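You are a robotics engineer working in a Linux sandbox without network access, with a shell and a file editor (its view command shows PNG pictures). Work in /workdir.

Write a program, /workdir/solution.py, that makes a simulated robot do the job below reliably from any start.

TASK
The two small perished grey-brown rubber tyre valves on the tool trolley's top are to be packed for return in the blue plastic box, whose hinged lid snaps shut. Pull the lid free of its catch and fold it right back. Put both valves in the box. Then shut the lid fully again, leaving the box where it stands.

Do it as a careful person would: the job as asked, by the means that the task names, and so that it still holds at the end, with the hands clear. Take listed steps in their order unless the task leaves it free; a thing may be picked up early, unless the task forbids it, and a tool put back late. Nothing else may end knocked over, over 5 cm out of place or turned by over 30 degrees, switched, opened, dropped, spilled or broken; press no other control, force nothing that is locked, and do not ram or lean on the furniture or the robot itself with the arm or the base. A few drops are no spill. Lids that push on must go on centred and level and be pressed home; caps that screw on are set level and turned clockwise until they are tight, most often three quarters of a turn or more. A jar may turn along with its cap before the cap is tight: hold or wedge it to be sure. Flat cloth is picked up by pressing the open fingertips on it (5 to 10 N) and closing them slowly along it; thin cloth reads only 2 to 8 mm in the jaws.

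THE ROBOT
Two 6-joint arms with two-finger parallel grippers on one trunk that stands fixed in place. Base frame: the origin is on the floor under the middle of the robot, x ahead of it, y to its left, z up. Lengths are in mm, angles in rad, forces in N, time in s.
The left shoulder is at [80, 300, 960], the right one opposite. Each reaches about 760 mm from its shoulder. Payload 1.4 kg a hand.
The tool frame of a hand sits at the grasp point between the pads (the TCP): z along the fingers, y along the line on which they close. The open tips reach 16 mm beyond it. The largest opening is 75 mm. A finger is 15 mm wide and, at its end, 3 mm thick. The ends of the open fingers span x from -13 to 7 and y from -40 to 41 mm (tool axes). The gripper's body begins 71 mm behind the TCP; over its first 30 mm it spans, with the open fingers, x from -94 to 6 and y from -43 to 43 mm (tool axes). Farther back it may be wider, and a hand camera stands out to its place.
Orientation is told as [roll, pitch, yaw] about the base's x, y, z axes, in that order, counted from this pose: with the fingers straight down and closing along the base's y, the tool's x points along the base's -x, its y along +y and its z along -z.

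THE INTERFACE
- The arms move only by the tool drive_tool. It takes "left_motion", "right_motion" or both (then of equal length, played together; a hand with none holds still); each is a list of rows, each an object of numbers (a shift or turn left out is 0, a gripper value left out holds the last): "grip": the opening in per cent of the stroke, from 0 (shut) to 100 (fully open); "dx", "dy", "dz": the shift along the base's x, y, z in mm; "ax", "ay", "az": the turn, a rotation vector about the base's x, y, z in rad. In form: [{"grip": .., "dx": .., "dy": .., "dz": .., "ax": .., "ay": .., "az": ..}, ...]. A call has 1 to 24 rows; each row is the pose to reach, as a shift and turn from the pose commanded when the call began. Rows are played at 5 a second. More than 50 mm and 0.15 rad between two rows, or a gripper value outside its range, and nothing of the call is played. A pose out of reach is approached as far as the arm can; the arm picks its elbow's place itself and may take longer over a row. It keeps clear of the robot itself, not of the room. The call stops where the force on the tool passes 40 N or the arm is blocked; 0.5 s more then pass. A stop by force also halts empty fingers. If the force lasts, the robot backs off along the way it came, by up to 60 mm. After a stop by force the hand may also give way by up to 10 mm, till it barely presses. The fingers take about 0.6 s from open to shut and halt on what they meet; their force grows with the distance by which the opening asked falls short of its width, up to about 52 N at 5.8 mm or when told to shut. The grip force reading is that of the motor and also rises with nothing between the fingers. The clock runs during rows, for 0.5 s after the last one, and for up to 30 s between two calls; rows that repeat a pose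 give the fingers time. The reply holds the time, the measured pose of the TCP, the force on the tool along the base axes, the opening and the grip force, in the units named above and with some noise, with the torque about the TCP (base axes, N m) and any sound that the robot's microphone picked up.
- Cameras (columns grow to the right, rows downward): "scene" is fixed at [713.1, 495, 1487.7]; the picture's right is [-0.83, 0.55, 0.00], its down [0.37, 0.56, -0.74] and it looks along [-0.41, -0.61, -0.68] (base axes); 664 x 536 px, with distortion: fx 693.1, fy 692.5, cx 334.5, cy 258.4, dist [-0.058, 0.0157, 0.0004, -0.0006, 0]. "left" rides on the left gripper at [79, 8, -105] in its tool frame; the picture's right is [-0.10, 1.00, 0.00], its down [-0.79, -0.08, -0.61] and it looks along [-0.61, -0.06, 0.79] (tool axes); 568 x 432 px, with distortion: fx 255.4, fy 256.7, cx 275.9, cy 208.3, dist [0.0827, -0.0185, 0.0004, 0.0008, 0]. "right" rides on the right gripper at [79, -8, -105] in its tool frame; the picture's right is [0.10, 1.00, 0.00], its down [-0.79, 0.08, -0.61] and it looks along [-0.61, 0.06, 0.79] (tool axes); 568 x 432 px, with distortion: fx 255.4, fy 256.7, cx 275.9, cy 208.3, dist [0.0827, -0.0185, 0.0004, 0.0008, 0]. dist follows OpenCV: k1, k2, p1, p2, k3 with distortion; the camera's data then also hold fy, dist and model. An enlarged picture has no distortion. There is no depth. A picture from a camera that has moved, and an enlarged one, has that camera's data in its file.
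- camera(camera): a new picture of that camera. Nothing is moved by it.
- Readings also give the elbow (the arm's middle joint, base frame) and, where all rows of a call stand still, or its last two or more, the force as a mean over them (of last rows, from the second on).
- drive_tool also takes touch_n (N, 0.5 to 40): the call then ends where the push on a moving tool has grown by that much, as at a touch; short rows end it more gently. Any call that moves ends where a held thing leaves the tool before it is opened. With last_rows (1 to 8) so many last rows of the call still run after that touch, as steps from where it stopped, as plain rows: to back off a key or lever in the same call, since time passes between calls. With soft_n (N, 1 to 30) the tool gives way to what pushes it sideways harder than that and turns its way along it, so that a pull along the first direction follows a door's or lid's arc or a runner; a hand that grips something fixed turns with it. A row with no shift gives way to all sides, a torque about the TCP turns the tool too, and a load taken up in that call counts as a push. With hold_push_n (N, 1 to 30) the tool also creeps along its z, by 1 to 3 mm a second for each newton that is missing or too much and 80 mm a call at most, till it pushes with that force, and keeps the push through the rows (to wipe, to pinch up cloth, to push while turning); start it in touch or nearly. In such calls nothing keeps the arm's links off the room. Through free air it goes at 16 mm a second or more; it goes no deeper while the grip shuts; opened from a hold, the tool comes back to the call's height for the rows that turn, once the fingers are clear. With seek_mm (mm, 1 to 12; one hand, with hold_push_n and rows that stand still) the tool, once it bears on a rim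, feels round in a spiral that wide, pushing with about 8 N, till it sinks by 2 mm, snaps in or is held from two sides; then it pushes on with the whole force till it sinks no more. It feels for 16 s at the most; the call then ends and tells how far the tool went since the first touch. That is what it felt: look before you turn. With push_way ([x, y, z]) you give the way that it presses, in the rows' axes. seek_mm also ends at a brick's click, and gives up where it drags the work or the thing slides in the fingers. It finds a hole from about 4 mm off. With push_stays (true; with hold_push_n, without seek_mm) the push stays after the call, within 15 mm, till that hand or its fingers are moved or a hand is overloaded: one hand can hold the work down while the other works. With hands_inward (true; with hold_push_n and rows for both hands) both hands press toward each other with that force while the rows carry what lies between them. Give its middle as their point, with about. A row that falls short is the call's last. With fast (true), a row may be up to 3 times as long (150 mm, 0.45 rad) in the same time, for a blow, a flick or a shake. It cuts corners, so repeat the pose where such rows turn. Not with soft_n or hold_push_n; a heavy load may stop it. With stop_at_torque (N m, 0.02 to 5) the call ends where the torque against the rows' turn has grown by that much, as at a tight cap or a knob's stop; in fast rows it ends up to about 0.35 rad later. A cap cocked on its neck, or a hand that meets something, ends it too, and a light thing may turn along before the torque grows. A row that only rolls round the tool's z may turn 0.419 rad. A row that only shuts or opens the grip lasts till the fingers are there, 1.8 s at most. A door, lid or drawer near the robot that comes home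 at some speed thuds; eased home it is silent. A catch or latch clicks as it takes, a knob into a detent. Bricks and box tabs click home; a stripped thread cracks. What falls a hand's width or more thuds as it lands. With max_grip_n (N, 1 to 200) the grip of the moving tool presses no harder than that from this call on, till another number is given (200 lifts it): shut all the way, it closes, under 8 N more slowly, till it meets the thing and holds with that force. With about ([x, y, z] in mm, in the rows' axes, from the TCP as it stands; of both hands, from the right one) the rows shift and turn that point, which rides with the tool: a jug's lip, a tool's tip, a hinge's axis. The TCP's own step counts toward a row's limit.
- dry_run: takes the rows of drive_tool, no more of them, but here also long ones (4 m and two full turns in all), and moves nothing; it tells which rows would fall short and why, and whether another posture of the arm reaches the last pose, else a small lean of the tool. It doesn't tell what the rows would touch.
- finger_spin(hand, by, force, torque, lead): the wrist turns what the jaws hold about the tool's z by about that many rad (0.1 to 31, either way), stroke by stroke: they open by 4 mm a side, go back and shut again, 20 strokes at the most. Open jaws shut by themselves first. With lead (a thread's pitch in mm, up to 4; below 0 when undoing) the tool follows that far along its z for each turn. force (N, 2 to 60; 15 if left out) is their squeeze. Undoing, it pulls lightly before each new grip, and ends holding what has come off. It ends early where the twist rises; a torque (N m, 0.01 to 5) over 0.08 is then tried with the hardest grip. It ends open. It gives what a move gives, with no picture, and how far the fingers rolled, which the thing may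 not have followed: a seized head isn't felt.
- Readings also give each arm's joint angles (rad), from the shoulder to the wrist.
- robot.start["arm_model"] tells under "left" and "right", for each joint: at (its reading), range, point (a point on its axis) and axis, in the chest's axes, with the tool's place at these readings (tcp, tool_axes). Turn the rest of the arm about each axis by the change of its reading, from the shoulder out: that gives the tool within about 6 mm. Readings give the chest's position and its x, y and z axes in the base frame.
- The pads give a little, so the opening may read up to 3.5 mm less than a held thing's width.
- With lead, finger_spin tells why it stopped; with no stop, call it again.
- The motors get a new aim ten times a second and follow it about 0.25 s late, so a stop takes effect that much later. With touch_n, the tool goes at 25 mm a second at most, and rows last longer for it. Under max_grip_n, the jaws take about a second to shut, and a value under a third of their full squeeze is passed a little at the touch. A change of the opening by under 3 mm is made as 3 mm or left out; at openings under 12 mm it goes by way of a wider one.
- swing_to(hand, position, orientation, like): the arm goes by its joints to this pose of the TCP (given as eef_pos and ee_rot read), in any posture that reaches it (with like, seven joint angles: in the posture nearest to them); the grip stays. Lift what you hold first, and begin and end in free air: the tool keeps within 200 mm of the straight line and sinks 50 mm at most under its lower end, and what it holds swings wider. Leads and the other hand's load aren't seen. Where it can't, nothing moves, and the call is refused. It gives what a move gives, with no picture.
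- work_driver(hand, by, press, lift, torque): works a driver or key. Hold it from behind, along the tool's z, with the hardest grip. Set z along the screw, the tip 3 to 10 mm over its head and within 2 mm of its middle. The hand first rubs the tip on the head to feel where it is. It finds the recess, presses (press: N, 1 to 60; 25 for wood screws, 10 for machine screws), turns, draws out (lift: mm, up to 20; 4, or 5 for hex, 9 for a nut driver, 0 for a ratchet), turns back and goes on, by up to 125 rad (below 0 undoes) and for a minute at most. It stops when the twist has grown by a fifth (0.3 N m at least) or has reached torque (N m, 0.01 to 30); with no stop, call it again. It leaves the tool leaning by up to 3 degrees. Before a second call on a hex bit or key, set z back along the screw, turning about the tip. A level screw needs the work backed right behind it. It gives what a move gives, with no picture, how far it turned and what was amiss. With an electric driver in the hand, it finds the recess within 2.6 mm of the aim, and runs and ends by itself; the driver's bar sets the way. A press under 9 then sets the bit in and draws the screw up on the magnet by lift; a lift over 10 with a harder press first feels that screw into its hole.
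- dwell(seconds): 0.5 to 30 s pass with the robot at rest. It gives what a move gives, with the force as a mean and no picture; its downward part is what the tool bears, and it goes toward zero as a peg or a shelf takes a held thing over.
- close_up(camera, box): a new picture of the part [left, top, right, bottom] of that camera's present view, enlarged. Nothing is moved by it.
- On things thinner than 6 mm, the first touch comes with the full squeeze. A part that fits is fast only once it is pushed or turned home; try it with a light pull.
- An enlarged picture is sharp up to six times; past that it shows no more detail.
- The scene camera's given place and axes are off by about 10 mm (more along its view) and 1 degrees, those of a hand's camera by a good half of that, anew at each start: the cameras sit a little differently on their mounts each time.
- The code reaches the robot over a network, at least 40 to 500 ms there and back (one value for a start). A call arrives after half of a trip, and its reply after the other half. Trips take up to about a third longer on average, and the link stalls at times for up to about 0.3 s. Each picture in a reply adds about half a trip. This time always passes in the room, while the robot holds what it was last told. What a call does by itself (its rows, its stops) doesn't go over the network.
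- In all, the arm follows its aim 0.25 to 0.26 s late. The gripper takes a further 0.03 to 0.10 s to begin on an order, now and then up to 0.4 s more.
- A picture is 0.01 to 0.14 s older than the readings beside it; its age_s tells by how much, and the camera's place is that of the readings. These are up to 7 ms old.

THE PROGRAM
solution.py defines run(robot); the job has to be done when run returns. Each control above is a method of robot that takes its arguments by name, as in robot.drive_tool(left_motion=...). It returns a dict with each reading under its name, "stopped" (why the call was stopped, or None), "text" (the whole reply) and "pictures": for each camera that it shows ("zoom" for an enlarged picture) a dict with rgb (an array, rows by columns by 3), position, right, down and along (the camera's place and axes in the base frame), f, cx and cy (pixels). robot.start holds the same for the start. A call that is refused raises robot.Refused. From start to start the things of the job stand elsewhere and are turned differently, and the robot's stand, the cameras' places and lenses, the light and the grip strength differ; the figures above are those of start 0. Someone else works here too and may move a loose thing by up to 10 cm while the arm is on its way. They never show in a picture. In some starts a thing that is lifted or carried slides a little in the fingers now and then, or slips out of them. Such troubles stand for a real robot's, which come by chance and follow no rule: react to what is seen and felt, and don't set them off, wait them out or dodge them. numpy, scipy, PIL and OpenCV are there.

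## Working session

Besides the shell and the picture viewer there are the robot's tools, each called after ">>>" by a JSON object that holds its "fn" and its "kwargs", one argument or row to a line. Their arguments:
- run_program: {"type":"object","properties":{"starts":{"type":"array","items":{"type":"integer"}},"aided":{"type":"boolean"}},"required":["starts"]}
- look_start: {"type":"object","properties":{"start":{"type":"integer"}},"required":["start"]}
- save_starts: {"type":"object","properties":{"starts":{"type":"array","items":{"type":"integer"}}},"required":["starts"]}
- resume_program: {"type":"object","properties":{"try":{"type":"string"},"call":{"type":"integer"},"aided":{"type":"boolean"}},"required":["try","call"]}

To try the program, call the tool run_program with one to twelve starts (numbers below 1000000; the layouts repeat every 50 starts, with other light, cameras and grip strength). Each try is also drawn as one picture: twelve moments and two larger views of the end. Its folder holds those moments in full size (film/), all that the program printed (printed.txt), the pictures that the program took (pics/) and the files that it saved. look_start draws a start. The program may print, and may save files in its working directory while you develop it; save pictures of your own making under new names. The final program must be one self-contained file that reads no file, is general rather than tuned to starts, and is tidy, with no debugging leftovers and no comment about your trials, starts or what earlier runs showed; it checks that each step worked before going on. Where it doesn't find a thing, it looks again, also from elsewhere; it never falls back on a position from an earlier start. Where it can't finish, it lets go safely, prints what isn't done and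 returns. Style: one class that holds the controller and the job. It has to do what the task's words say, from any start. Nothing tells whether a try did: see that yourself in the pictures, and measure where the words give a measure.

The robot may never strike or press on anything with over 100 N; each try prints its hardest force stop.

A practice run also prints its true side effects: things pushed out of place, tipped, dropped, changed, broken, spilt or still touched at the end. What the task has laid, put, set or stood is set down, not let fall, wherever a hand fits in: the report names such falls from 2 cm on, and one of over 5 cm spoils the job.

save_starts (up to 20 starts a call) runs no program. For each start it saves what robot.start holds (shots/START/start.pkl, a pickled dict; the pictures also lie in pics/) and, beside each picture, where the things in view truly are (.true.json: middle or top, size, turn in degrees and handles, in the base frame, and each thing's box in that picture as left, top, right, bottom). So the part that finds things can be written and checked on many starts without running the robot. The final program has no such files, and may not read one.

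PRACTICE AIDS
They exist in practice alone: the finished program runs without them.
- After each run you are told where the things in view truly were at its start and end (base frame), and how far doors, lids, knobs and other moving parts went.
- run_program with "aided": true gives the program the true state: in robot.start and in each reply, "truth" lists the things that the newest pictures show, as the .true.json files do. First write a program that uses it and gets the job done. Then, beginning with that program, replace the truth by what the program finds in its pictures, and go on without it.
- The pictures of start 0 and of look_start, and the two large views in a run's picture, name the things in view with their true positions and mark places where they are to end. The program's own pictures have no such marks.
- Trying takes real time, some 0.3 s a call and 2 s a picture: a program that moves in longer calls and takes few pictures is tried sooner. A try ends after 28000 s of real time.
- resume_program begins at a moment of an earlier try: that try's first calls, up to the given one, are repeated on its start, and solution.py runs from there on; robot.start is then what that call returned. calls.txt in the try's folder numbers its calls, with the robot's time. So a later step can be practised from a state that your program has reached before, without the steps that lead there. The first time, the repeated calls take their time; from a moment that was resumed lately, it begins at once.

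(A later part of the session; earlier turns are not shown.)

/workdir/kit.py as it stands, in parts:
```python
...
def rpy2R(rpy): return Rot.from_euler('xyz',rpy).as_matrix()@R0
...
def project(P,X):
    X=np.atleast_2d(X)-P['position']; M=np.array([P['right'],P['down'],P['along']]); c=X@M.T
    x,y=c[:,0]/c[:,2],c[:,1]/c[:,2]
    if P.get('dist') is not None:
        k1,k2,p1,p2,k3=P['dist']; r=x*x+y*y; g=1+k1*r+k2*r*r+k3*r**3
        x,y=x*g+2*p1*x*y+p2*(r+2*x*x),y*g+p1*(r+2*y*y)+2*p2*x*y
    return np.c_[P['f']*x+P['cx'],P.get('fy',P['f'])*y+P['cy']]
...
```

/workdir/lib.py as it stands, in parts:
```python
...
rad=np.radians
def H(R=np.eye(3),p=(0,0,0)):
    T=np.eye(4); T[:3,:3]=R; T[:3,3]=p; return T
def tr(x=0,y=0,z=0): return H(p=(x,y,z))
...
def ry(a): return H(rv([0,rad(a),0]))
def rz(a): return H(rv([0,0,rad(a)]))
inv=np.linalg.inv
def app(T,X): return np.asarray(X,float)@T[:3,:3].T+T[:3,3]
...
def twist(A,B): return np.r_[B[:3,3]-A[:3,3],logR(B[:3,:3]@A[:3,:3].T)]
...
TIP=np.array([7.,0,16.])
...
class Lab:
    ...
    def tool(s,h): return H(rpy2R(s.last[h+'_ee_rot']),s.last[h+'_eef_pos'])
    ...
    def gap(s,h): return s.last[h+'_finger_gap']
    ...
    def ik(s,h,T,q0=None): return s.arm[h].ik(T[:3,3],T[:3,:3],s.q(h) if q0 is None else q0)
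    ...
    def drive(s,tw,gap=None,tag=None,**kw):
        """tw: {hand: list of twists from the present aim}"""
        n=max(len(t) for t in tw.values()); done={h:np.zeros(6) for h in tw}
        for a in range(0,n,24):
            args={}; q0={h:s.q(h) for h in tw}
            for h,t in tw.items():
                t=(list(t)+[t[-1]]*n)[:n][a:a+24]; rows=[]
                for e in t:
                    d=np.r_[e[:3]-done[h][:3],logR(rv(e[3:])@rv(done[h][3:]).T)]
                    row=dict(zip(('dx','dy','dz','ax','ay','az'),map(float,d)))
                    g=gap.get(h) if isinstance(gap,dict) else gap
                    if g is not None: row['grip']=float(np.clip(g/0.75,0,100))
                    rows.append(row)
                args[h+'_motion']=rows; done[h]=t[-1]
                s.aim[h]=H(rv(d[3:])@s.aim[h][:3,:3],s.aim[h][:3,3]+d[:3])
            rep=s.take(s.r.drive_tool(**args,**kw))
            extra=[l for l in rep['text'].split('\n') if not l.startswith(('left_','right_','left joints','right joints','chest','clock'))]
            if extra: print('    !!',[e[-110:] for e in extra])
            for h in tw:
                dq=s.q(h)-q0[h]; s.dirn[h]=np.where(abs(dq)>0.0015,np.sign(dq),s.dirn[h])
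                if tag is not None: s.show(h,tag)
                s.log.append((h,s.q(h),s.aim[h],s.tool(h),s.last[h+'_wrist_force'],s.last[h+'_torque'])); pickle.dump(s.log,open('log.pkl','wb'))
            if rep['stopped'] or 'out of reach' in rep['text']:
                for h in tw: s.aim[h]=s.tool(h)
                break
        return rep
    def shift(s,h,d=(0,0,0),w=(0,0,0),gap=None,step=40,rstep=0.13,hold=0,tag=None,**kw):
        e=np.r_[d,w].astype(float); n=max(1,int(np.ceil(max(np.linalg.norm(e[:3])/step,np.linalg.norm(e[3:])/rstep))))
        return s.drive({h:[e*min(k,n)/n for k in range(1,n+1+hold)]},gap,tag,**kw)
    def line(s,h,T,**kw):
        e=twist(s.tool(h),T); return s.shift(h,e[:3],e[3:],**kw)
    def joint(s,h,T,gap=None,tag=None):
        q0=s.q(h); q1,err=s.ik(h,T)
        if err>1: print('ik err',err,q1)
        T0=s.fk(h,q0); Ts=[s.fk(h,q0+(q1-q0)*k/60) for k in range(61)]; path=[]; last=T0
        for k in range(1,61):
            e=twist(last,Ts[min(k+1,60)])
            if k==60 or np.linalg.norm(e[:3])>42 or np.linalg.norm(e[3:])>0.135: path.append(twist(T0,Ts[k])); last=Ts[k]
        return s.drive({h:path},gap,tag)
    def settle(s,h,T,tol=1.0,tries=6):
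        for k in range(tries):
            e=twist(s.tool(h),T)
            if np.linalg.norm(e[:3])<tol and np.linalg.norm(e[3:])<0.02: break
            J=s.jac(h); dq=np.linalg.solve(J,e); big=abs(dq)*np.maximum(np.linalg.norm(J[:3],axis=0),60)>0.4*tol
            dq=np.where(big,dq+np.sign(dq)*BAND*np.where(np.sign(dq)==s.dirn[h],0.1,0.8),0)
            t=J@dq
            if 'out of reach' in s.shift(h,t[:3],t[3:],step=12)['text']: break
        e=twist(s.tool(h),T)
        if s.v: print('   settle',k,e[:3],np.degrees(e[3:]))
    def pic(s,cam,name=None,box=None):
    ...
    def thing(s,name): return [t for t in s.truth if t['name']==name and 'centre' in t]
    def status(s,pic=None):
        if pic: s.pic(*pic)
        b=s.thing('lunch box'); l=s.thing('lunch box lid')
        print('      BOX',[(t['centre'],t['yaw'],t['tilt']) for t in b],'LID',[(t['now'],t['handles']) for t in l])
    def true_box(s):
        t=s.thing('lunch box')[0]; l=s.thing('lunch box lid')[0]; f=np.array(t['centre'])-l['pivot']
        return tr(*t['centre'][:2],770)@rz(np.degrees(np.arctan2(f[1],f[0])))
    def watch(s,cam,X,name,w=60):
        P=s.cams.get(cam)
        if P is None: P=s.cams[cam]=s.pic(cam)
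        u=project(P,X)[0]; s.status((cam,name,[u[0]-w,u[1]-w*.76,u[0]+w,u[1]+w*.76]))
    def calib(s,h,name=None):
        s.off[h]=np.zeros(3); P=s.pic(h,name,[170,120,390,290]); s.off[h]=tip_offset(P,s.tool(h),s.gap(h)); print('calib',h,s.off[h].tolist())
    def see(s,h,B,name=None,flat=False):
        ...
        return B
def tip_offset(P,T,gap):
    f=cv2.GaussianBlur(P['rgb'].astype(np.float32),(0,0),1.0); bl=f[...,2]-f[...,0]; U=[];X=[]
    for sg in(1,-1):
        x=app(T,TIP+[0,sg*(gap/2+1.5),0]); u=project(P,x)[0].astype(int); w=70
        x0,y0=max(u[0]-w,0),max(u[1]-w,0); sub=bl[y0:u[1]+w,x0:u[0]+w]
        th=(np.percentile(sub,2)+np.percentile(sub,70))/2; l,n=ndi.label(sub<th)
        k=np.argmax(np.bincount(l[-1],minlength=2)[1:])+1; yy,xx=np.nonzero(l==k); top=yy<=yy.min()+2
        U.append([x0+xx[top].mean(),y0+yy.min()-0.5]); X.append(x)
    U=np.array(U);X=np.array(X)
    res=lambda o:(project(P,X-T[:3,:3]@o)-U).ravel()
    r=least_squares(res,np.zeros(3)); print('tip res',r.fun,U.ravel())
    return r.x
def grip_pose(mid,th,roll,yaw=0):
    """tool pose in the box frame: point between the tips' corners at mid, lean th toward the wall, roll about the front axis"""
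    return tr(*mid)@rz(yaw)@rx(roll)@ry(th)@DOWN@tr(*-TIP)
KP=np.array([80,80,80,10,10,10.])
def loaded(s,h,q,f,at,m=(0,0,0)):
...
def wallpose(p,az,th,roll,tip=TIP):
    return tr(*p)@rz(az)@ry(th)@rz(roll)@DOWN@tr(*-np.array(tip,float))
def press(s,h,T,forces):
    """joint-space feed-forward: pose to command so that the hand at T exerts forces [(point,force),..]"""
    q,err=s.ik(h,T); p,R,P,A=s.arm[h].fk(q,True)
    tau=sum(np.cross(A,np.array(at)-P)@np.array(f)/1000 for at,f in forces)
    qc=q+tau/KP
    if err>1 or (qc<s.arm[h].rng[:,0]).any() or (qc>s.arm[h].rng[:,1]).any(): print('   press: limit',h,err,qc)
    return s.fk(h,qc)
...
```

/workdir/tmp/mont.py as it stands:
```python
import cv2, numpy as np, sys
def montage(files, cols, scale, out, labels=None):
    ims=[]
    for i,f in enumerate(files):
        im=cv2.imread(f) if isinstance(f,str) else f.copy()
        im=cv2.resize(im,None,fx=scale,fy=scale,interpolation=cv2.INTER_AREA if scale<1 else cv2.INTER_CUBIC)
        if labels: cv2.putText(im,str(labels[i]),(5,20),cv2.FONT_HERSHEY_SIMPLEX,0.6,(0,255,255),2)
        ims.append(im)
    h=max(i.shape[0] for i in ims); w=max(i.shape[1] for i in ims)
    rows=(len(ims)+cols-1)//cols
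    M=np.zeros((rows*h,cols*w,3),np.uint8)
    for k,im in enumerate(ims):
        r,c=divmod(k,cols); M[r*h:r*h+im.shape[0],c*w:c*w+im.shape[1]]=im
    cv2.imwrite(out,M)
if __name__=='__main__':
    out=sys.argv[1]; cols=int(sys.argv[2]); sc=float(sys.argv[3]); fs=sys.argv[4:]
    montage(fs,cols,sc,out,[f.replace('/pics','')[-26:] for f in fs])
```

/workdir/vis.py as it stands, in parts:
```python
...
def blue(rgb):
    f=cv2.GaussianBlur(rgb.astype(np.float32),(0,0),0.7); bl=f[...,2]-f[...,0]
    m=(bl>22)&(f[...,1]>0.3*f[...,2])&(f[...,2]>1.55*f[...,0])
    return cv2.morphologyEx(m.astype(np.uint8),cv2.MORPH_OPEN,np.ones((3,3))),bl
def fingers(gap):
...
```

View /workdir/tmp/m0.png

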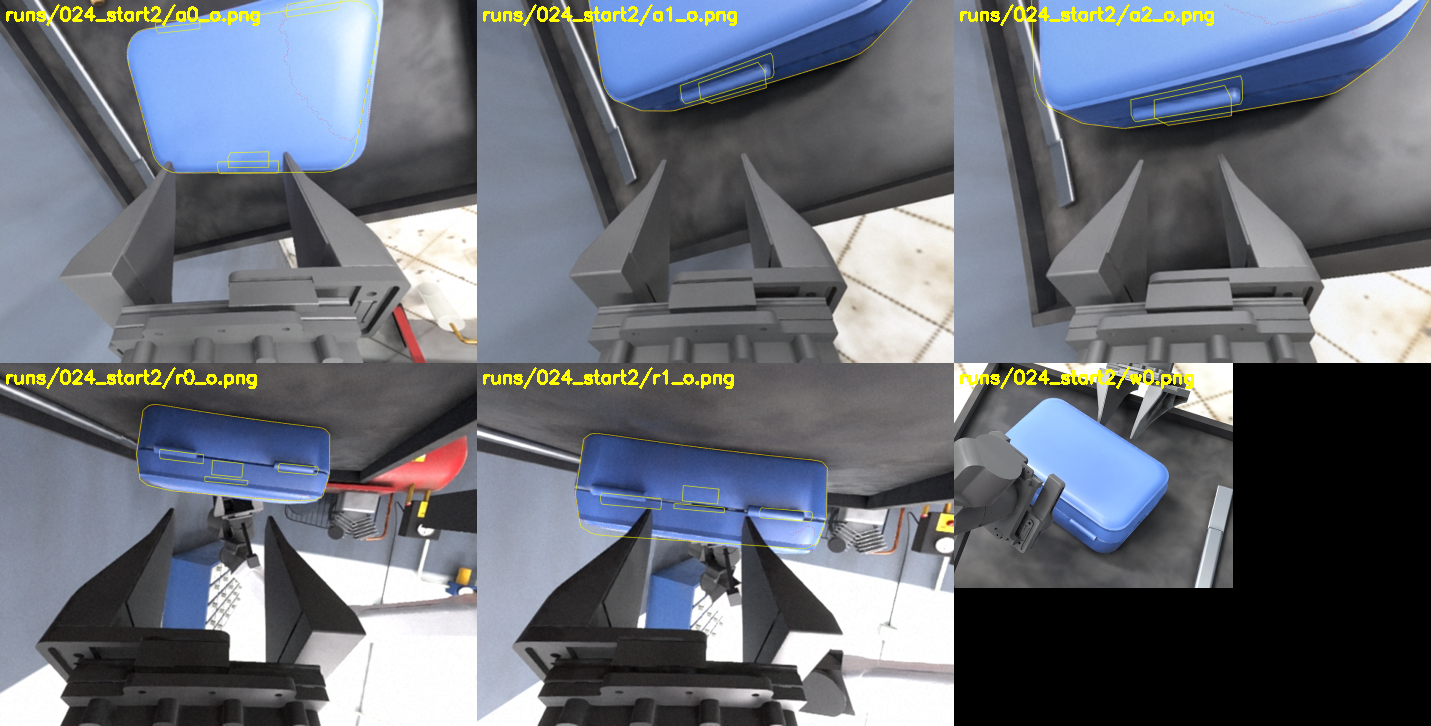

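```bash
cd /workdir && python - <<'E'
import re
s=open('vis.py').read()
s=s.replace("""    m=(bl>22)&(f[...,1]>0.3*f[...,2])&(f[...,2]>1.55*f[...,0])
""","""    m=(bl>22)&(f[...,1]>0.3*f[...,2])&((f[...,2]>1.55*f[...,0])|((f[...,2]>200)&(bl>40)))
""")
open('vis.py','w').write(s)
s=open('lib.py').read()
s=s.replace("""if extra: print('    !!',[e[-110:] for e in extra])""","""extra=[e[:170] for e in extra if not e.startswith('stops so far')]
            if extra: print('    !!',extra)""")
s=s.replace("""            if 'out of reach' in s.shift(h,t[:3],t[3:],step=12)['text']: break""","""            r=s.shift(h,t[:3],t[3:],step=12)
            if 'out of reach' in r['text'] or r['stopped']: break""")
open('lib.py','w').write(s)
E
cat > solution.py <<'E'
import sys; sys.path.insert(0,'/workdir')
from lib import *
def run(robot):
    s=Lab(robot); h='left'; g='right'; B=s.true_box()
    s.joint(h,B@grip_pose([-20,0,125],15,-10),gap=55,tag='l0'); s.calib(h,'cal')
    s.line(h,B@grip_pose([60,0,130],15,-10),gap=75); B=s.see(h,B,'a0')
    s.line(h,B@grip_pose([85,0,100],20,0)); B=s.see(h,B,'a1')
    T=B@grip_pose([76,0,75],8,0); s.line(h,T); s.settle(h,T); B=s.see(h,B,'a1',True)
    T=B@grip_pose([76,0,42],5,0); s.line(h,T,step=10); s.settle(h,T); B=s.see(h,B,'a2',True)
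    T=B@grip_pose([69,0,42],5,0); s.line(h,T,step=10); s.settle(h,T); B=s.see(h,B,'a3',True); s.status()
    s.shift(h,gap=0,hold=3,tag='grip'); B=s.see(h,B,'a4',True); s.status()
    C=s.true_box(); D=tr(450,265,770)@rz(90)
    s.line(h,D@inv(C)@s.tool(h),step=15,rstep=.06,tag='drag'); s.watch('scene',[450,300,800],'w0',110)
    print((inv(s.tool(h))).tolist())
E
```

```text
(no output)
```

>>> {"fn": "run_program", "kwargs": {
  "starts": [2],
  "aided": true
}}

```text
start 2: the program ran to its end; ended at 28 s after 32 calls; force stops 0; side effects: lunch box was pushed out of place; lunch box lid is still touched; picture: runs/025_start2/film.png
truly, at the start (base frame, mm): lunch box lid middle [492.0, 168.0, 837.0], turned to -0.0 degrees (shut 0.0, open 105.0); perished snap-in valve middle [473.0, -150.0, 779.0], turned -133.0 degrees; perished snap-in valve middle [473.0, -199.0, 779.0], turned -172.0 degrees; leak finder bottle middle [470.0, -295.0, 865.0], turned -110.0 degrees; lunch box middle [491.0, 165.0, 791.0], turned 161.0 degrees; paste brush middle [593.0, -123.0, 778.0], turned -98.0 degrees; sockets drawer middle [438.0, -5.0, 676.0], slid to 0.0 (shut 0.0, open 349.0); spanners drawer middle [438.0, -5.0, 601.0], slid to 0.0 (shut 0.0, open 349.0); long tyre lever middle [690.0, -5.0, 777.0], turned -88.0 degrees
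truly, at the end (base frame, mm): lunch box lid middle [449.0, 265.0, 837.0], turned to 0.0 degrees (shut 0.0, open 105.0); perished snap-in valve middle [473.0, -150.0, 779.0], turned -133.0 degrees; perished snap-in valve middle [473.0, -199.0, 779.0], turned -172.0 degrees; lunch box middle [449.0, 262.0, 792.0], turned 180.0 degrees; leak finder bottle middle [470.0, -295.0, 865.0], turned -110.0 degrees; paste brush middle [593.0, -123.0, 778.0], turned -98.0 degrees; sockets drawer middle [438.0, -5.0, 676.0], slid to 0.0 (shut 0.0, open 349.0); spanners drawer middle [438.0, -5.0, 601.0], slid to 0.0 (shut 0.0, open 349.0); long tyre lever middle [690.0, -5.0, 777.0], turned -88.0 degrees; found parts drawer middle [712.0, 574.0, 1081.0], slid to 0.0 (shut 0.0, open 120.0)
truly, parts that move: lunch box lid turns from 0 (shut) to 105 (open) degrees: -0 at the start, -0 to -0 on the way, 0 at the end; sockets drawer slides from 0 (shut) to 349 (open) mm: 0 at the start, 0 to 0 on the way, 0 at the end; spanners drawer slides from 0 (shut) to 349 (open) mm: 0 at the start, 0 to 0 on the way, 0 at the end; valves drawer slides from 0 (shut) to 349 (open) mm: 0 at the start, 0 to 0 on the way, 0 at the end; found parts drawer slides from 0 (shut) to 120 (open) mm: 0 at the start, 0 to 0 on the way, 0 at the end
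[1] l0 t=2.6 l pos [484.4, 159.3, 910.1] err [-0.9  2.1  1.6] rot [ 0.3 -0.3 -0. ] F [3.1, 1.2, -0.1] T [0.0, 0.04, -0.06] gap 55.1 gf 0.1 stop None
tip res [-0.02 -0.3   0.02  0.31] [393.41 157.5  125.82 178.5 ]
calib left [5.145175620668107, 3.229428391562806, 0.15692801560646708]
   see a0 res 0.22 n 382 box [497.22 166.04 769.82] [ 0.04 -1.43 73.6 ] tips [ 60.88  38.68 123.46] [ 58.13 -34.97 136.79] z [-0.28 -0.16 -0.95]
   see a1 res 0.34 n 384 box [495.39 166.49 767.32] [-1.01 -1.43 73.26] tips [84.04 31.22 97.8 ] [ 84.3  -43.67  97.11] z [-0.35  0.01 -0.94]
   settle 5 [-0.85 -0.77  0.77] [-0.06  0.33  0.09]
   see a1 res 0.12 n 377 box [497.44 165.47 767.9 ] [-1.01 -1.43 73.51] tips [77.61 38.74 73.42] [ 77.17 -36.16  73.82] z [-0.14 -0.   -0.99]
   settle 5 [ 1.21 -1.34  1.6 ] [-0.02 -0.21 -0.25]
   see a2 res 0.19 n 336 box [497.34 164.64 767.9 ] [-1.01 -1.43 73.61] tips [77.63 39.05 40.53] [ 77.82 -35.85  40.25] z [-0.09  0.   -1.  ]
   settle 3 [ 0.4  -0.15 -0.37] [-0.07  0.04 -0.17]
   see a3 res 0.21 n 357 box [497.04 163.83 769.07] [-1.01 -1.43 73.41] tips [69.65 38.04 41.17] [ 70.13 -36.86  41.18] z [-0.09 -0.   -1.  ]
      BOX [([491.0, 164.0, 792.0], 161.0, 0)] LID [(-0.0, [[514.0, 232.0, 821.0]])]
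[28] grip t=25.1 l pos [517.8, 238.1, 827.8] err [-2.8 -0.1 -8.6] rot [ 0.4  1.2 -0.1] F [1.6, -1.0, 0.0] T [-0.05, -0.05, 0.05] gap 69.1 gf 50.7 stop None
   see a4 res 0.19 n 327 box [497.03 164.08 769.08] [-1.01 -1.43 73.45] tips [69.81 34.69 41.47] [ 70.18 -34.41  41.41] z [-0.08  0.   -1.  ]
      BOX [([491.0, 164.0, 792.0], 161.0, 0)] LID [(0.0, [[514.0, 232.0, 821.0]])]
[30] drag t=27.9 l pos [451.7, 344.0, 827.7] err [-2.3  0.1 -8.7] rot [ 0.5  1.  -0.2] F [5.8, 1.1, 0.9] T [0.06, 0.13, 0.03] gap 69.1 gf 51.1 stop None
      BOX [([449.0, 262.0, 792.0], 180.0, 0)] LID [(0.0, [[449.0, 334.0, 821.0]])]
[[0.04413405411607361, -0.9977746578793691, 0.04997916927067833, 281.93137166093214], [-0.9987565241905618, -0.04522799608217244, -0.02097221393125866, 484.0554541000469], [0.023186001252199023, -0.048991432558138384, -0.9985300440556779, 832.863253499266], [0.0, 0.0, 0.0, 1.0]]
```

```bash
cd /workdir && cat > solution.py <<'E'
import sys; sys.path.insert(0,'/workdir')
from lib import *
def run(robot):
    s=Lab(robot); h='left'
    for k in range(3):
        s.shift(h,(0,12,0),step=6,tag='pull')
    s.watch('scene',[450,330,800],'w0',70)
    s.shift(h,(0,-8,0),step=6,tag='back')
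    T=s.tool(h); L=T; p=app(T,[4,0,8])
    for Hh,F in((4,0),(8,0),(8,2),(8,4),(12,4),(12,6),(16,6),(16,8),(20,8),(20,10),(22,12)):
        Ta=press(s,h,T,[(p,[0,Hh,F])]); e=twist(L,Ta); L=Ta; r=s.shift(h,e[:3],e[3:],step=8,hold=2)
        m=twist(T,s.tool(h)); print(Hh,F,'read',s.last[h+'_wrist_force'],'moved',m[:3],np.degrees(m[3:]),s.gap(h)); s.watch('scene',[450,330,800],'w%d_%d'%(Hh,F),70)
        if r['stopped'] or m[2]>25 or s.thing('lunch box lid')[0]['now']>4: break
E
```

```text
(no output)
```

>>> {"fn": "resume_program", "kwargs": {
  "try": "runs/025_start2",
  "call": 32,
  "aided": true
}}

```text
start 2: the program ran to its end; ended at 51 s after 28 calls; force stops 0; side effects: lunch box was pushed out of place; lunch box lid is still touched; picture: runs/026_start2/film.png
truly, at the start (base frame, mm): lunch box lid middle [492.0, 168.0, 837.0], turned to -0.0 degrees (shut 0.0, open 105.0); perished snap-in valve middle [473.0, -150.0, 779.0], turned -133.0 degrees; perished snap-in valve middle [473.0, -199.0, 779.0], turned -172.0 degrees; leak finder bottle middle [470.0, -295.0, 865.0], turned -110.0 degrees; lunch box middle [491.0, 165.0, 791.0], turned 161.0 degrees; paste brush middle [593.0, -123.0, 778.0], turned -98.0 degrees; sockets drawer middle [438.0, -5.0, 676.0], slid to 0.0 (shut 0.0, open 349.0); spanners drawer middle [438.0, -5.0, 601.0], slid to 0.0 (shut 0.0, open 349.0); long tyre lever middle [690.0, -5.0, 777.0], turned -88.0 degrees
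truly, at the end (base frame, mm): lunch box lid middle [479.0, 397.0, 865.0], turned to 0.0 degrees (shut 0.0, open 105.0); perished snap-in valve middle [473.0, -150.0, 779.0], turned -133.0 degrees; perished snap-in valve middle [473.0, -199.0, 779.0], turned -172.0 degrees; lunch box middle [484.0, 391.0, 820.0], turned -174.0 degrees; leak finder bottle middle [470.0, -295.0, 865.0], turned -110.0 degrees; paste brush middle [593.0, -123.0, 778.0], turned -98.0 degrees; found parts drawer middle [712.0, 574.0, 1081.0], slid to 0.0 (shut 0.0, open 120.0); sockets drawer middle [438.0, -5.0, 676.0], slid to 0.0 (shut 0.0, open 349.0); old nuts drawer middle [712.0, 672.0, 1081.0], slid to 0.0 (shut 0.0, open 120.0); green air seal drawer middle [712.0, 574.0, 1147.0], slid to -0.0 (shut 0.0, open 120.0); spanners drawer middle [438.0, -5.0, 601.0], slid to 0.0 (shut 0.0, open 349.0)
truly, parts that move: lunch box lid turns from 0 (shut) to 105 (open) degrees: -0 at the start, -0 to 0.1 on the way, 0 at the end; sockets drawer slides from 0 (shut) to 349 (open) mm: 0 at the start, 0 to 0 on the way, 0 at the end; spanners drawer slides from 0 (shut) to 349 (open) mm: 0 at the start, 0 to 0 on the way, 0 at the end; valves drawer slides from 0 (shut) to 349 (open) mm: 0 at the start, 0 to 0 on the way, 0 at the end; found parts drawer slides from 0 (shut) to 120 (open) mm: 0 at the start, 0 to 0 on the way, 0 at the end; old nuts drawer slides from 0 (shut) to 120 (open) mm: 0 at the start, 0 to 0 on the way, 0 at the end; green air seal drawer slides from 0 (shut) to 120 (open) mm: -0 at the start, -0 to -0 on the way, -0 at the end
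[1] pull t=29.4 l pos [448.7, 354.4, 827.8] err [-2.7 -1.8  0.3] rot [-0.1  0.1  0.2] F [-5.3, -2.0, 0.0] T [0.19, -0.05, -0.03] gap 69.1 gf 50.6 stop None
[2] pull t=30.4 l pos [449.6, 357.7, 832.4] err [ -1.8 -10.5   4.9] rot [-1.4  0.1  0.1] F [-4.3, -3.9, -3.7] T [0.14, 0.0, 0.13] gap 69.1 gf 50.6 stop None
[3] pull t=31.5 l pos [449.3, 360.9, 832.9] err [ -2.1 -19.3   5.4] rot [-3.4  0.3  0.1] F [-4.5, -7.7, -2.4] T [0.11, -0.06, 0.2] gap 69.1 gf 51.2 stop None
      BOX [([448.0, 274.0, 803.0], 180.0, 4)] LID [(0.0, [[448.0, 348.0, 828.0]])]
[6] back t=33.0 l pos [449.6, 360.2, 833.2] err [ -1.8 -12.    5.7] rot [-3.3  0.3 -0. ] F [1.6, -2.5, -0.2] T [0.0, -0.05, 0.13] gap 69.1 gf 51.1 stop None
4 0 read [-2.0, -5.0, -0.1] moved [ 0.   1.3 -0.4] [ 0.29 -0.1   0.13] 69.1
      BOX [([448.0, 274.0, 803.0], 180.0, 4)] LID [(0.0, [[448.0, 348.0, 827.0]])]
8 0 read [2.9, -7.8, -0.6] moved [ 0.5  2.8 -0.4] [ 0.47 -0.21  0.25] 69.1
      BOX [([448.0, 274.0, 803.0], 180.0, 4)] LID [(0.0, [[448.0, 348.0, 827.0]])]
8 2 read [-0.9, -7.3, -1.9] moved [ 0.6  2.6 -0.1] [ 0.41 -0.21  0.25] 69.1
      BOX [([448.0, 274.0, 803.0], 180.0, 4)] LID [(0.0, [[448.0, 348.0, 827.0]])]
8 4 read [0.2, -8.2, -3.0] moved [0.6 2.4 0.3] [ 0.41 -0.21  0.25] 69.1
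      BOX [([448.0, 274.0, 803.0], 180.0, 4)] LID [(0.0, [[448.0, 348.0, 827.0]])]
12 4 read [0.1, -8.9, -2.7] moved [ 1.   7.8 -0.8] [ 1.73 -0.26  0.26] 69.1
      BOX [([448.0, 276.0, 810.0], 180.0, 10)] LID [(0.1, [[448.0, 352.0, 826.0]])]
12 6 read [0.3, -9.1, -4.4] moved [2.3 9.7 2.8] [ 2.09 -0.59  0.41] 69.1
      BOX [([449.0, 278.0, 815.0], -180.0, 12)] LID [(0.1, [[449.0, 354.0, 830.0]])]
16 6 read [-2.8, -0.6, -3.1] moved [15.7 91.7  8.7] [17.94 -4.14  5.54] 69.5
      BOX [([471.0, 367.0, 816.0], -175.0, 9)] LID [(0.0, [[464.0, 442.0, 833.0]])]
16 8 read [0.6, 0.7, -3.9] moved [18.5 92.   9.9] [18.23 -4.79  5.55] 69.1
      BOX [([474.0, 367.0, 816.0], -175.0, 9)] LID [(0.0, [[466.0, 442.0, 834.0]])]
20 8 read [0.5, -0.7, -3.6] moved [ 20.5 108.5  12.6] [21.38 -5.43  6.8 ] 69.1
      BOX [([478.0, 381.0, 816.0], -174.0, 8)] LID [(0.0, [[469.0, 456.0, 836.0]])]
20 10 read [1.4, 0.5, -4.8] moved [ 23.1 109.7  14.4] [21.45 -6.01  6.98] 69.1
      BOX [([481.0, 383.0, 817.0], -174.0, 8)] LID [(0.0, [[472.0, 457.0, 838.0]])]
22 12 read [1.8, 0.3, -3.7] moved [ 25.2 116.9  19.6] [22.79 -6.57  7.65] 69.1
      BOX [([484.0, 391.0, 820.0], -174.0, 7)] LID [(0.0, [[474.0, 465.0, 842.0]])]
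```

```bash
cd /workdir && cat > tmp/t3.py <<'E'
import sys; sys.path.insert(0,'/workdir')
from lib import *
class R: start=pickle.load(open('/workdir/shots/25/start.pkl','rb'))
s=Lab(R); B=tr(461,170,770)@rz(-110)
T=B@wallpose([-72,0,0],180,6,0); print('peg',*s.ik('left',T))
Tc=press(s,'left',T,[(app(B,[-72,0,0]),B[:3,:3]@[10,0,-25])]); print('    cmd tip',app(inv(B)@Tc,TIP),np.degrees(twist(T,Tc)[3:]))
for roll in(90,-90):
  for z,th in((32,75),(60,85),(60,90)):
    T=B@wallpose([69,0,z],0,th,roll,(2,0,16)); q,e=s.ik('right',T); print('R',roll,th,q,e)
    Tc=press(s,'right',T,[(app(B,[69,0,z-10]),B[:3,:3]@[-25,0,0])]); print('    cmd tip',app(inv(B)@Tc,TIP),np.degrees(twist(T,Tc)[3:]))
print(*s.ik('right',B@wallpose([20,0,100],0,45,60)))
E
python tmp/t3.py
cat > solution.py <<'E'
import sys; sys.path.insert(0,'/workdir')
from lib import *
def run(robot):
    s=Lab(robot); h='left'; g='right'; B=s.true_box(); C=B.copy(); M=(2,0,16)
    s.line(g,tr(0,0,60)@s.tool(g),gap=50); s.line(h,tr(0,30,60)@s.tool(h),gap=44)
    s.joint(g,C@wallpose([60,0,130],0,45,60),tag='r0'); s.line(g,C@wallpose([25,15,105],0,45,60)); s.calib(g,'calr')
    s.line(g,C@wallpose([130,0,110],0,55,75,M),gap=18); C=s.see(g,C,'r0')
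    s.line(g,C@wallpose([125,0,50],0,72,90,M),tag='r1'); C=s.see(g,C,'r1')
    s.joint(h,B@wallpose([10,0,125],180,12,0),tag='l0'); s.calib(h,'call')
    s.line(h,B@wallpose([-70,0,125],180,12,0)); B=s.see(h,B,'a0')
    s.line(h,B@wallpose([-85,0,95],180,12,0)); B=s.see(h,B,'a1')
    T=B@wallpose([-82,0,40],180,6,0); s.line(h,T,step=15); s.settle(h,T,2); B=s.see(h,B,'a2',True)
    T=B@wallpose([-75,0,6],180,6,0); s.line(h,T,step=10); s.settle(h,T,2); B=s.see(h,B,'a3',True)
    T=C@wallpose([85,0,32],0,75,90,M); s.line(g,T,step=15); s.settle(g,T,1.5); C=s.see(g,C,'r2',True)
    s.watch('scene',app(C,[0,0,30]),'w0',110)
    pickle.dump((B,C,s.off),open('/workdir/tmp/state.pkl','wb')); pickle.dump((B,C,s.off),open('state.pkl','wb'))
E
```

```text
peg [-0.01  0.88  1.37  0.93  1.47  1.21] 0.052163754746237224
    cmd tip [-30.29 -57.2  -61.73] [ 0.17 13.35 -3.  ]
R 90 75 [ 0.56  1.01  1.92 -1.03  0.93  1.37] 0.0008101779823382099
    cmd tip [ 25.05  -7.25 107.47] [  8.69 -12.06  -0.95]
R 90 85 [ 0.55  1.07  1.93 -1.31  0.9   1.5 ] 0.16141323322083248
    cmd tip [ 34.13  -8.86 110.69] [ 5.3  -7.52 -2.43]
R 90 90 [ 0.55  1.15  1.89 -1.47  0.9   1.57] 0.005586205043353184
    cmd tip [ 35.95  -9.35 100.14] [ 3.89 -5.25 -2.71]
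R -90 75 [ 0.75  0.95  2.15 -1.24  1.12 -1.7 ] 0.0019669591607123713
    cmd tip [ 20.4  -40.89 134.94] [ 12.85 -13.54  11.38]
R -90 85 [ 0.74  1.01  2.16 -1.5   1.09 -1.62] 0.0007294846502916899
   press: limit right 0.0007294846502916899 [ 0.81  0.97  2.08 -1.58  0.98 -1.63]
    cmd tip [ 31.4  -42.94 125.54] [ 7.5  -8.3  10.59]
R -90 90 [ 0.74  1.1   2.13 -1.54  1.09 -1.57] 38.93741001953033
   press: limit right 38.93741001953033 [ 0.81  1.06  2.06 -1.56  0.97 -1.58]
    cmd tip [ 33.03 -43.51  78.07] [ 0.15 -1.13 10.57]
[0.66 0.8  1.44 0.2  1.18 1.67] 0.03758193323967617
```

>>> {"fn": "run_program", "kwargs": {
  "starts": [25],
  "aided": true
}}

```text
start 25: the program ran to its end; ended at 32 s after 26 calls; force stops 0; side effects: leak fluid tipped; leak fluid was pushed out of place; leak fluid is still touched; lunch box lid is still touched; picture: runs/027_start25/film.png
truly, at the start (base frame, mm): lunch box lid middle [460.0, 167.0, 837.0], turned to -0.0 degrees (shut 0.0, open 105.0); perished snap-in valve middle [473.0, -100.0, 779.0], turned -133.0 degrees; perished snap-in valve middle [473.0, -149.0, 779.0], turned -172.0 degrees; leak finder bottle middle [470.0, -245.0, 865.0], turned -110.0 degrees; lunch box middle [461.0, 170.0, 791.0], turned -20.0 degrees; sockets drawer middle [438.0, 45.0, 676.0], slid to 0.0 (shut 0.0, open 349.0); fire hose nozzle middle [620.0, -465.0, 975.0], turned -90.0 degrees; paste brush middle [593.0, -73.0, 778.0], turned -98.0 degrees; spanners drawer middle [438.0, 45.0, 601.0], slid to 0.0 (shut 0.0, open 349.0); long tyre lever middle [690.0, 45.0, 777.0], turned -88.0 degrees
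truly, at the end (base frame, mm): lunch box lid middle [461.0, 177.0, 837.0], turned to 0.0 degrees (shut 0.0, open 105.0); lunch box middle [462.0, 180.0, 792.0], turned -19.0 degrees; sockets drawer middle [438.0, 45.0, 676.0], slid to 0.0 (shut 0.0, open 349.0); leak finder bottle middle [415.0, -64.0, 805.0], turned 3.0 degrees; paste brush middle [593.0, -73.0, 778.0], turned -98.0 degrees; long tyre lever middle [690.0, 45.0, 777.0], turned -88.0 degrees; spanners drawer middle [438.0, 45.0, 601.0], slid to 0.0 (shut 0.0, open 349.0); valves drawer middle [431.0, 45.0, 510.0], slid to 0.0 (shut 0.0, open 349.0); fitting trolley middle [523.0, 45.0, 395.0], turned -90.0 degrees
truly, parts that move: lunch box lid turns from 0 (shut) to 105 (open) degrees: -0 at the start, -0 to -0 on the way, 0 at the end; sockets drawer slides from 0 (shut) to 349 (open) mm: 0 at the start, 0 to 0 on the way, 0 at the end; spanners drawer slides from 0 (shut) to 349 (open) mm: 0 at the start, 0 to 0 on the way, 0 at the end; valves drawer slides from 0 (shut) to 349 (open) mm: 0 at the start, 0 to 0 on the way, 0 at the end; air tools drawer slides from 0 (shut) to 349 (open) mm: 0 at the start, 0 to 0 on the way, 0 at the end
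[3] r0 t=5.6 r pos [443.7, 92.9, 918.8] err [ 0.5 -3.6  5.1] rot [-0.5 -0.1  0. ] F [-7.4, -4.6, 0.4] T [-0.06, -0.1, -0.02] gap 49.9 gf 0.1 stop None
tip res [ -3.53  40.35   3.43 -39.22] [465.66  86.5  154.96 139.5 ]
calib right [-18.193363101455926, -3.928054501134326, 18.1903004804649]
   see r0 res 0.09 n 199 box [485.46 179.9  752.18] [  -0.82    2.4  -110.42] tips [134.18 -21.83 131.12] [144.82 -26.28 117.42] z [-0.79  0.   -0.61]
[8] r1 t=11.1 r pos [439.5, 49.2, 819.4] err [ 2.   2.4 12. ] rot [ 1.  -0.5  0.1] F [-3.0, -2.5, 7.5] T [-0.37, 0.31, 0.02] gap 17.9 gf 0.1 stop None
   see r1 res 0.10 n 204 box [486.11 184.83 765.93] [  -1.06    1.97 -110.2 ] tips [123.71  -5.22  62.61] [128.54  -4.93  45.38] z [-0.96 -0.01 -0.27]
[10] l0 t=15.0 l pos [462.9, 173.8, 918.1] err [-0.5  0.9  3.4] rot [ 0.2 -0.3 -0.1] F [-10.0, 2.3, -2.8] T [-0.04, -0.02, -0.02] gap 43.9 gf 0.2 stop None
tip res [-0.02 -0.23  0.02  0.23] [372.43 161.5  149.42 179.5 ]
calib left [3.1359238616517273, 2.1769511562903485, 4.957567054373213]
   see a0 res 0.20 n 271 box [462.9  172.28 764.73] [   1.09    1.4  -109.36] tips [-70.31 -19.04 129.87] [-69.98  24.86 129.13] z [ 0.22 -0.02 -0.97]
   see a1 res 0.20 n 301 box [463.17 171.89 764.29] [   2.56    1.04 -109.45] tips [-84.41 -17.94  98.84] [-84.75  25.95  97.91] z [ 0.21 -0.02 -0.98]
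   settle 1 [0.69 0.82 1.44] [ 0.18  0.07 -0.14]
   see a2 res 0.08 n 258 box [460.89 169.07 764.29] [   2.56    1.04 -110.14] tips [-84.01 -22.14  38.5 ] [-84.66  21.76  38.58] z [ 0.11  0.   -0.99]
   settle 1 [0.27 1.14 0.66] [-0.07 -0.27 -0.  ]
   see a3 res 0.07 n 190 box [458.2  168.95 764.29] [   2.56    1.04 -111.07] tips [-74.53 -20.63   5.4 ] [-75.23  23.26   5.17] z [ 0.1  -0.   -0.99]
    !! ['the right forearm leant on something, up to 20 N']
    !! ['the right forearm leant on something, up to 31 N', 'hardest press of base, trunk or arm so far: 31 N', 'stopped in row 4 (right hand): the arm was blocked (forearm on something outside); the commanded pose is now the measured one']
   settle 0 [-15.09  -6.97 -31.55] [-1.43  2.82  0.52]
   see r2 res 0.40 n 217 box [495.82 200.96 765.94] [  -1.06    1.97 -109.38] tips [88.48  1.25 73.12] [92.49  1.84 55.38] z [-0.98  0.03 -0.22]
      BOX [([462.0, 180.0, 792.0], -19.0, 0)] LID [(0.0, [[439.0, 112.0, 821.0]])]
```

```bash
cd /workdir && F=runs/027_start25; ls $F/film; python tmp/mont.py tmp/m0.png 3 0.8 $F/film/$(ls $F/film | sed -n 1p) $F/film/$(ls $F/film | sed -n 3p) $F/film/$(ls $F/film | sed -n 5p) $F/film/$(ls $F/film | sed -n 11p) $F/film/$(ls $F/film | sed -n 12p) $F/calr.png
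```

```text
00_0s.png
01_6s.png
02_6s.png
03_11s.png
04_17s.png
05_17s.png
06_22s.png
07_22s.png
08_28s.png
09_31s.png
10_31s.png
11_32s.png
```

View /workdir/tmp/m0.png

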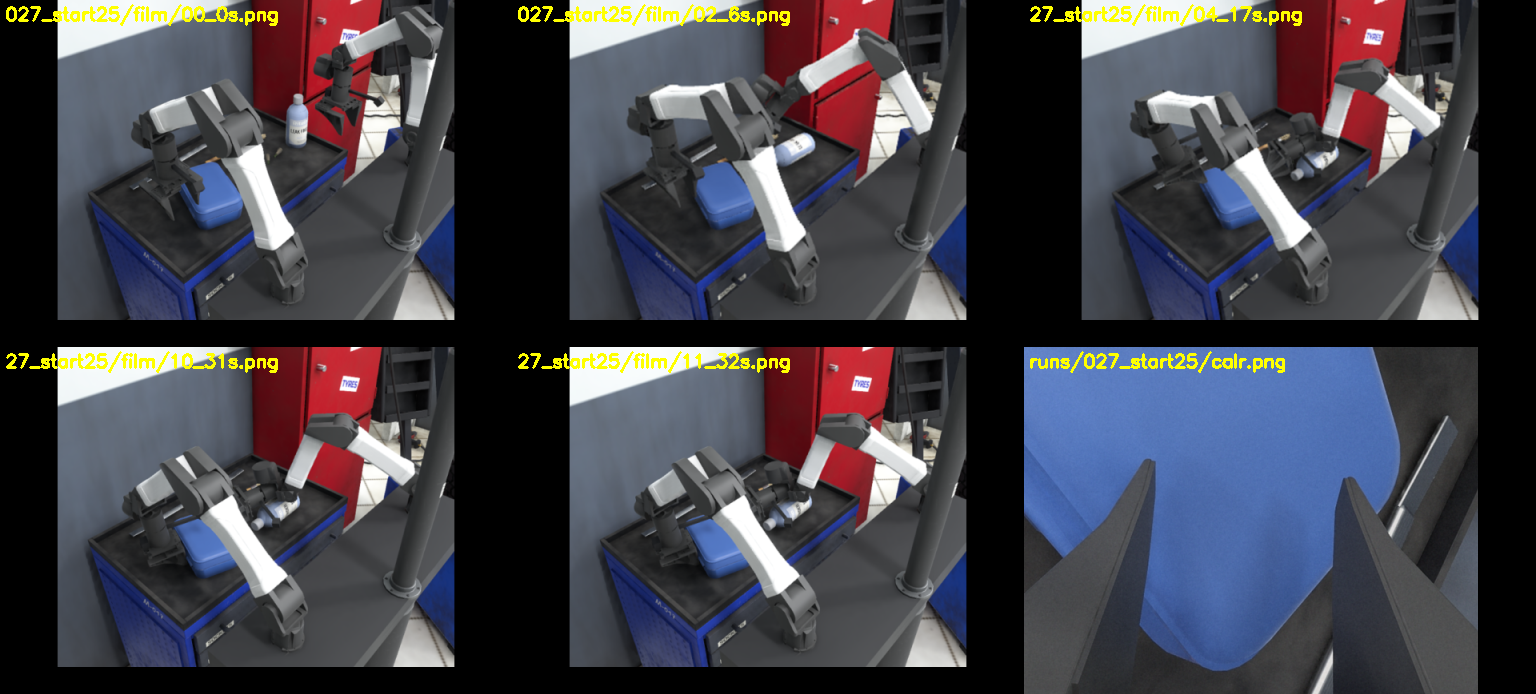

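```bash
cd /workdir && python - <<'E'
s=open('lib.py').read()
a=s.index('def tip_offset'); b=s.index('def grip_pose')
s=s[:a]+'''def tip_offset(P,T,gap):
    f=cv2.GaussianBlur(P['rgb'].astype(np.float32),(0,0),1.0); bl=f[...,2]-f[...,0]; U=[];X=[]
    dark=(bl<(np.percentile(bl,3)+np.percentile(bl,85))/2).astype(np.uint8)
    thin=dark&~cv2.morphologyEx(dark,cv2.MORPH_OPEN,cv2.getStructuringElement(cv2.MORPH_ELLIPSE,(31,31)))
    thin=cv2.morphologyEx(thin,cv2.MORPH_OPEN,np.ones((4,4),np.uint8))
    n,l,st,cen=cv2.connectedComponentsWithStats(thin)
    for sg in(1,-1):
        x=app(T,TIP+[0,sg*(gap/2+1.5),0]); u=project(P,x)[0]
        d=np.linalg.norm(cen-u-[0,20],axis=1)+1e3*(st[:,4]<150); d[0]=1e4; k=np.argmin(d)
        yy,xx=np.nonzero(l==k); top=yy<=yy.min()+2
        U.append([xx[top].mean(),yy.min()-0.5]); X.append(x)
    U=np.array(U);X=np.array(X)
    res=lambda o:(project(P,X-T[:3,:3]@o)-U).ravel()
    r=least_squares(res,np.zeros(3)); print('tip res',r.fun,U.ravel())
    return r.x
'''+s[b:]
open('lib.py','w').write(s)
E
python - <<'E'
import sys; sys.path.insert(0,'/workdir')
from lib import *
for f,h in(('027_start25/calr','right'),('027_start25/call','left'),('024_start2/cal','left'),('025_start2/cal','left')):
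    P,L=pickle.load(open('/workdir/runs/'+f+'.pkl','rb')); P['position']=np.array(P['position'],float)
    print(f,tip_offset(P,H(rpy2R(L[h+'_ee_rot']),L[h+'_eef_pos']),L[h+'_finger_gap']))
E
sed -i 's/s.line(g,tr(0,0,60)@s.tool(g),gap=50);/s.line(g,tr(-70,0,60)@s.tool(g),gap=50); s.line(g,tr(-10,200,30)@s.tool(g));/' solution.py
```

```text
tip res [ 0.08 -0.97 -0.08  0.94] [407.74 163.5  155.83 140.5 ]
027_start25/calr [-0.1  -1.01  1.83]
tip res [-0.02 -0.22  0.02  0.23] [373.43 162.5  150.28 180.5 ]
027_start25/call [3.28 1.99 5.15]
tip res [ -7.06 -78.21   7.34  81.26] [441.28 155.5    1.    34.5 ]
024_start2/cal [-18.7    7.42  11.61]
tip res [-0.02 -0.24  0.02  0.25] [394.   159.5  127.18 180.5 ]
025_start2/cal [5.73 3.08 0.07]
```

>>> {"fn": "run_program", "kwargs": {
  "starts": [25],
  "aided": true
}}

```text
start 25: the program ran to its end; ended at 36 s after 31 calls; force stops 0; side effects: fit trolley is still touched; picture: runs/028_start25/film.png
truly, at the start (base frame, mm): lunch box lid middle [460.0, 167.0, 837.0], turned to -0.0 degrees (shut 0.0, open 105.0); perished snap-in valve middle [473.0, -100.0, 779.0], turned -133.0 degrees; perished snap-in valve middle [473.0, -149.0, 779.0], turned -172.0 degrees; leak finder bottle middle [470.0, -245.0, 865.0], turned -110.0 degrees; lunch box middle [461.0, 170.0, 791.0], turned -20.0 degrees; sockets drawer middle [438.0, 45.0, 676.0], slid to 0.0 (shut 0.0, open 349.0); fire hose nozzle middle [620.0, -465.0, 975.0], turned -90.0 degrees; paste brush middle [593.0, -73.0, 778.0], turned -98.0 degrees; spanners drawer middle [438.0, 45.0, 601.0], slid to 0.0 (shut 0.0, open 349.0); long tyre lever middle [690.0, 45.0, 777.0], turned -88.0 degrees
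truly, at the end (base frame, mm): lunch box lid middle [460.0, 167.0, 837.0], turned to -0.0 degrees (shut 0.0, open 105.0); lunch box middle [461.0, 170.0, 791.0], turned -20.0 degrees; sockets drawer middle [438.0, 45.0, 676.0], slid to 0.0 (shut 0.0, open 349.0); spanners drawer middle [438.0, 45.0, 601.0], slid to 0.0 (shut 0.0, open 349.0); paste brush middle [593.0, -73.0, 778.0], turned -98.0 degrees; long tyre lever middle [690.0, 45.0, 777.0], turned -88.0 degrees; valves drawer middle [431.0, 45.0, 510.0], slid to 0.0 (shut 0.0, open 349.0); fitting trolley middle [523.0, 45.0, 395.0], turned -90.0 degrees; leak finder bottle middle [470.0, -245.0, 865.0], turned -110.0 degrees
truly, parts that move: lunch box lid turns from 0 (shut) to 105 (open) degrees: -0 at the start, -0 to -0 on the way, -0 at the end; sockets drawer slides from 0 (shut) to 349 (open) mm: 0 at the start, 0 to 0 on the way, 0 at the end; spanners drawer slides from 0 (shut) to 349 (open) mm: 0 at the start, 0 to 0 on the way, 0 at the end; valves drawer slides from 0 (shut) to 349 (open) mm: 0 at the start, 0 to 0 on the way, 0 at the end
[4] r0 t=7.5 r pos [440.6, 97.9, 910.5] err [-3.5 -1.2  2.6] rot [-0.6  0.1  0.1] F [-5.7, -3.3, 0.1] T [-0.13, -0.04, 0.0] gap 49.9 gf 0.1 stop None
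tip res [ 0.09 -1.03 -0.08  1.  ] [407.61 163.5  155.83 140.5 ]
calib right [0.026479386481976137, -1.1503130341561567, 1.733336874815258]
   see r0 res 0.11 n 193 box [459.44 171.34 772.79] [  -0.67   -1.02 -110.55] tips [122.56  -0.36 104.43] [132.41  -4.89  90.18] z [-0.82  0.   -0.57]
[9] r1 t=12.8 r pos [413.5, 41.6, 840.9] err [1.7 2.5 4.1] rot [ 0.1 -0.2 -0.2] F [-1.1, 0.0, 3.5] T [-0.08, 0.17, -0.12] gap 17.9 gf 0.1 stop None
   see r1 res 0.09 n 195 box [461.93 173.54 771.39] [  -0.81   -0.08 -110.64] tips [122.73  -7.04  72.81] [128.27  -6.79  55.79] z [-0.95 -0.01 -0.31]
[11] l0 t=16.5 l pos [461.6, 176.0, 917.9] err [-1.3  2.7  2.5] rot [ 0.3 -0.4  0.2] F [1.5, 1.2, 0.8] T [0.04, 0.01, -0.04] gap 43.9 gf 0.1 stop None
tip res [-0.03 -0.36  0.03  0.36] [373.43 162.5  150.28 180.5 ]
calib left [3.441881410848333, 1.9734589588892617, 4.305072809120888]
   see a0 res 0.21 n 272 box [463.   171.92 765.49] [   1.33    1.4  -109.41] tips [-71.3  -20.39 127.37] [-71.07  23.5  126.35] z [ 0.23 -0.02 -0.97]
   see a1 res 0.25 n 291 box [463.1  171.8  764.92] [   3.1     0.91 -109.59] tips [-82.22 -17.45  97.62] [-82.31  26.43  96.46] z [ 0.21 -0.03 -0.98]
   settle 1 [-0.31  0.25  1.45] [ 0.18 -0.08  0.35]
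   see a2 res 0.09 n 281 box [460.64 168.93 764.92] [   3.1     0.91 -110.35] tips [-85.15 -21.46  38.5 ] [-85.46  22.44  38.48] z [ 0.11  0.   -0.99]
   settle 2 [ 0.52 -0.38  0.5 ] [ 0.17 -0.26 -0.56]
   see a3 res 0.10 n 219 box [457.78 171.11 764.92] [   3.1     0.91 -111.25] tips [-73.52 -20.29   5.54] [-74.65  23.59   5.38] z [ 0.11 -0.   -0.99]
   settle 4 [-0.01 -0.31  0.93] [ 0.14 -0.22  0.04]
   see r2 res 0.26 n 202 box [459.14 177.08 773.09] [  -0.82   -0.08 -110.32] tips [84.69 -1.65 38.02] [89.38 -1.73 20.74] z [-0.96  0.01 -0.26]
      BOX [([461.0, 170.0, 791.0], -20.0, 0)] LID [(-0.0, [[437.0, 102.0, 820.0]])]
```

```bash
cd /workdir && cp runs/028_start25/state.pkl tmp/state25.pkl && cat >> lib.py <<'E'
class Load:
    """keeps a virtual command per hand and moves it by pose + force feed-forward"""
    def __init__(s,lab,hands): s.s=lab; s.L={h:lab.tool(h) for h in hands}; s.want={}
    def go(s,stages,gap=None,tag='',hold=1,**kw):
        tw={}
        for h in stages[0]:
            Ts=[press(s.s,h,*st[h]) for st in stages]; tw[h]=[twist(s.L[h],T) for T in Ts]; tw[h]+=[tw[h][-1]]*hold; s.L[h]=Ts[-1]; s.want[h]=stages[-1][h][0]
        r=s.s.drive(tw,gap,**kw)
        for h in tw:
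            e=twist(s.want[h],s.s.tool(h)); L=s.s.last
            print('  ',tag,h[0],'off',e[:3],np.degrees(e[3:]),'F',L[h+'_wrist_force'],'gap',L[h+'_finger_gap'],L[h+'_gripper_force'])
        return r
E
cat > solution.py <<'E'
import sys; sys.path.insert(0,'/workdir')
from lib import *
def run(robot):
    s=Lab(robot); h='left'; g='right'; B,C,s.off=pickle.load(open('/workdir/tmp/state25.pkl','rb'))
    ld=Load(s,(h,g)); P0=tr(0,0,-3)@s.tool(h); pp=app(P0,TIP); n=C[:3,0]; up=np.array([0,0,1.])
    peg=lambda P,Hh:(P0,[(pp,Hh*n-P*up)])
    ld.go([{h:peg(P,0)} for P in(0,5,10,15,20)],tag='peg')
    def work(x,z,th,al,Hh,V,gp=18):
        Bx=C@tr(-60+44*np.sin(rad(al))-(3 if al else 0),0,0)@ry(-al)@tr(60,0,0)
        T=Bx@wallpose([x,0,z],0,th+al,90,(2,gp/2+3,16)); return T,[(app(T,[2,-gp/2,16]),-Hh*n+V*up)]
    ld.go([{g:work(x,40,75,0,0,0)} for x in(80,76,72)]+[{g:work(69,40,75,0,2,0)}],tag='in'); s.see(g,C,'r3',True); s.status()
    ld.go([{g:work(70,46.5,75+11*k/8,13*k/8,3,2)} for k in range(9)],tag='lift'); s.pic(g,'r4'); s.status()
    s.watch('scene',app(C,[40,0,30]),'w0',70)
    pickle.dump((ld.L,P0),open('/workdir/tmp/state25b.pkl','wb'))
E
```

```text
(no output)
```

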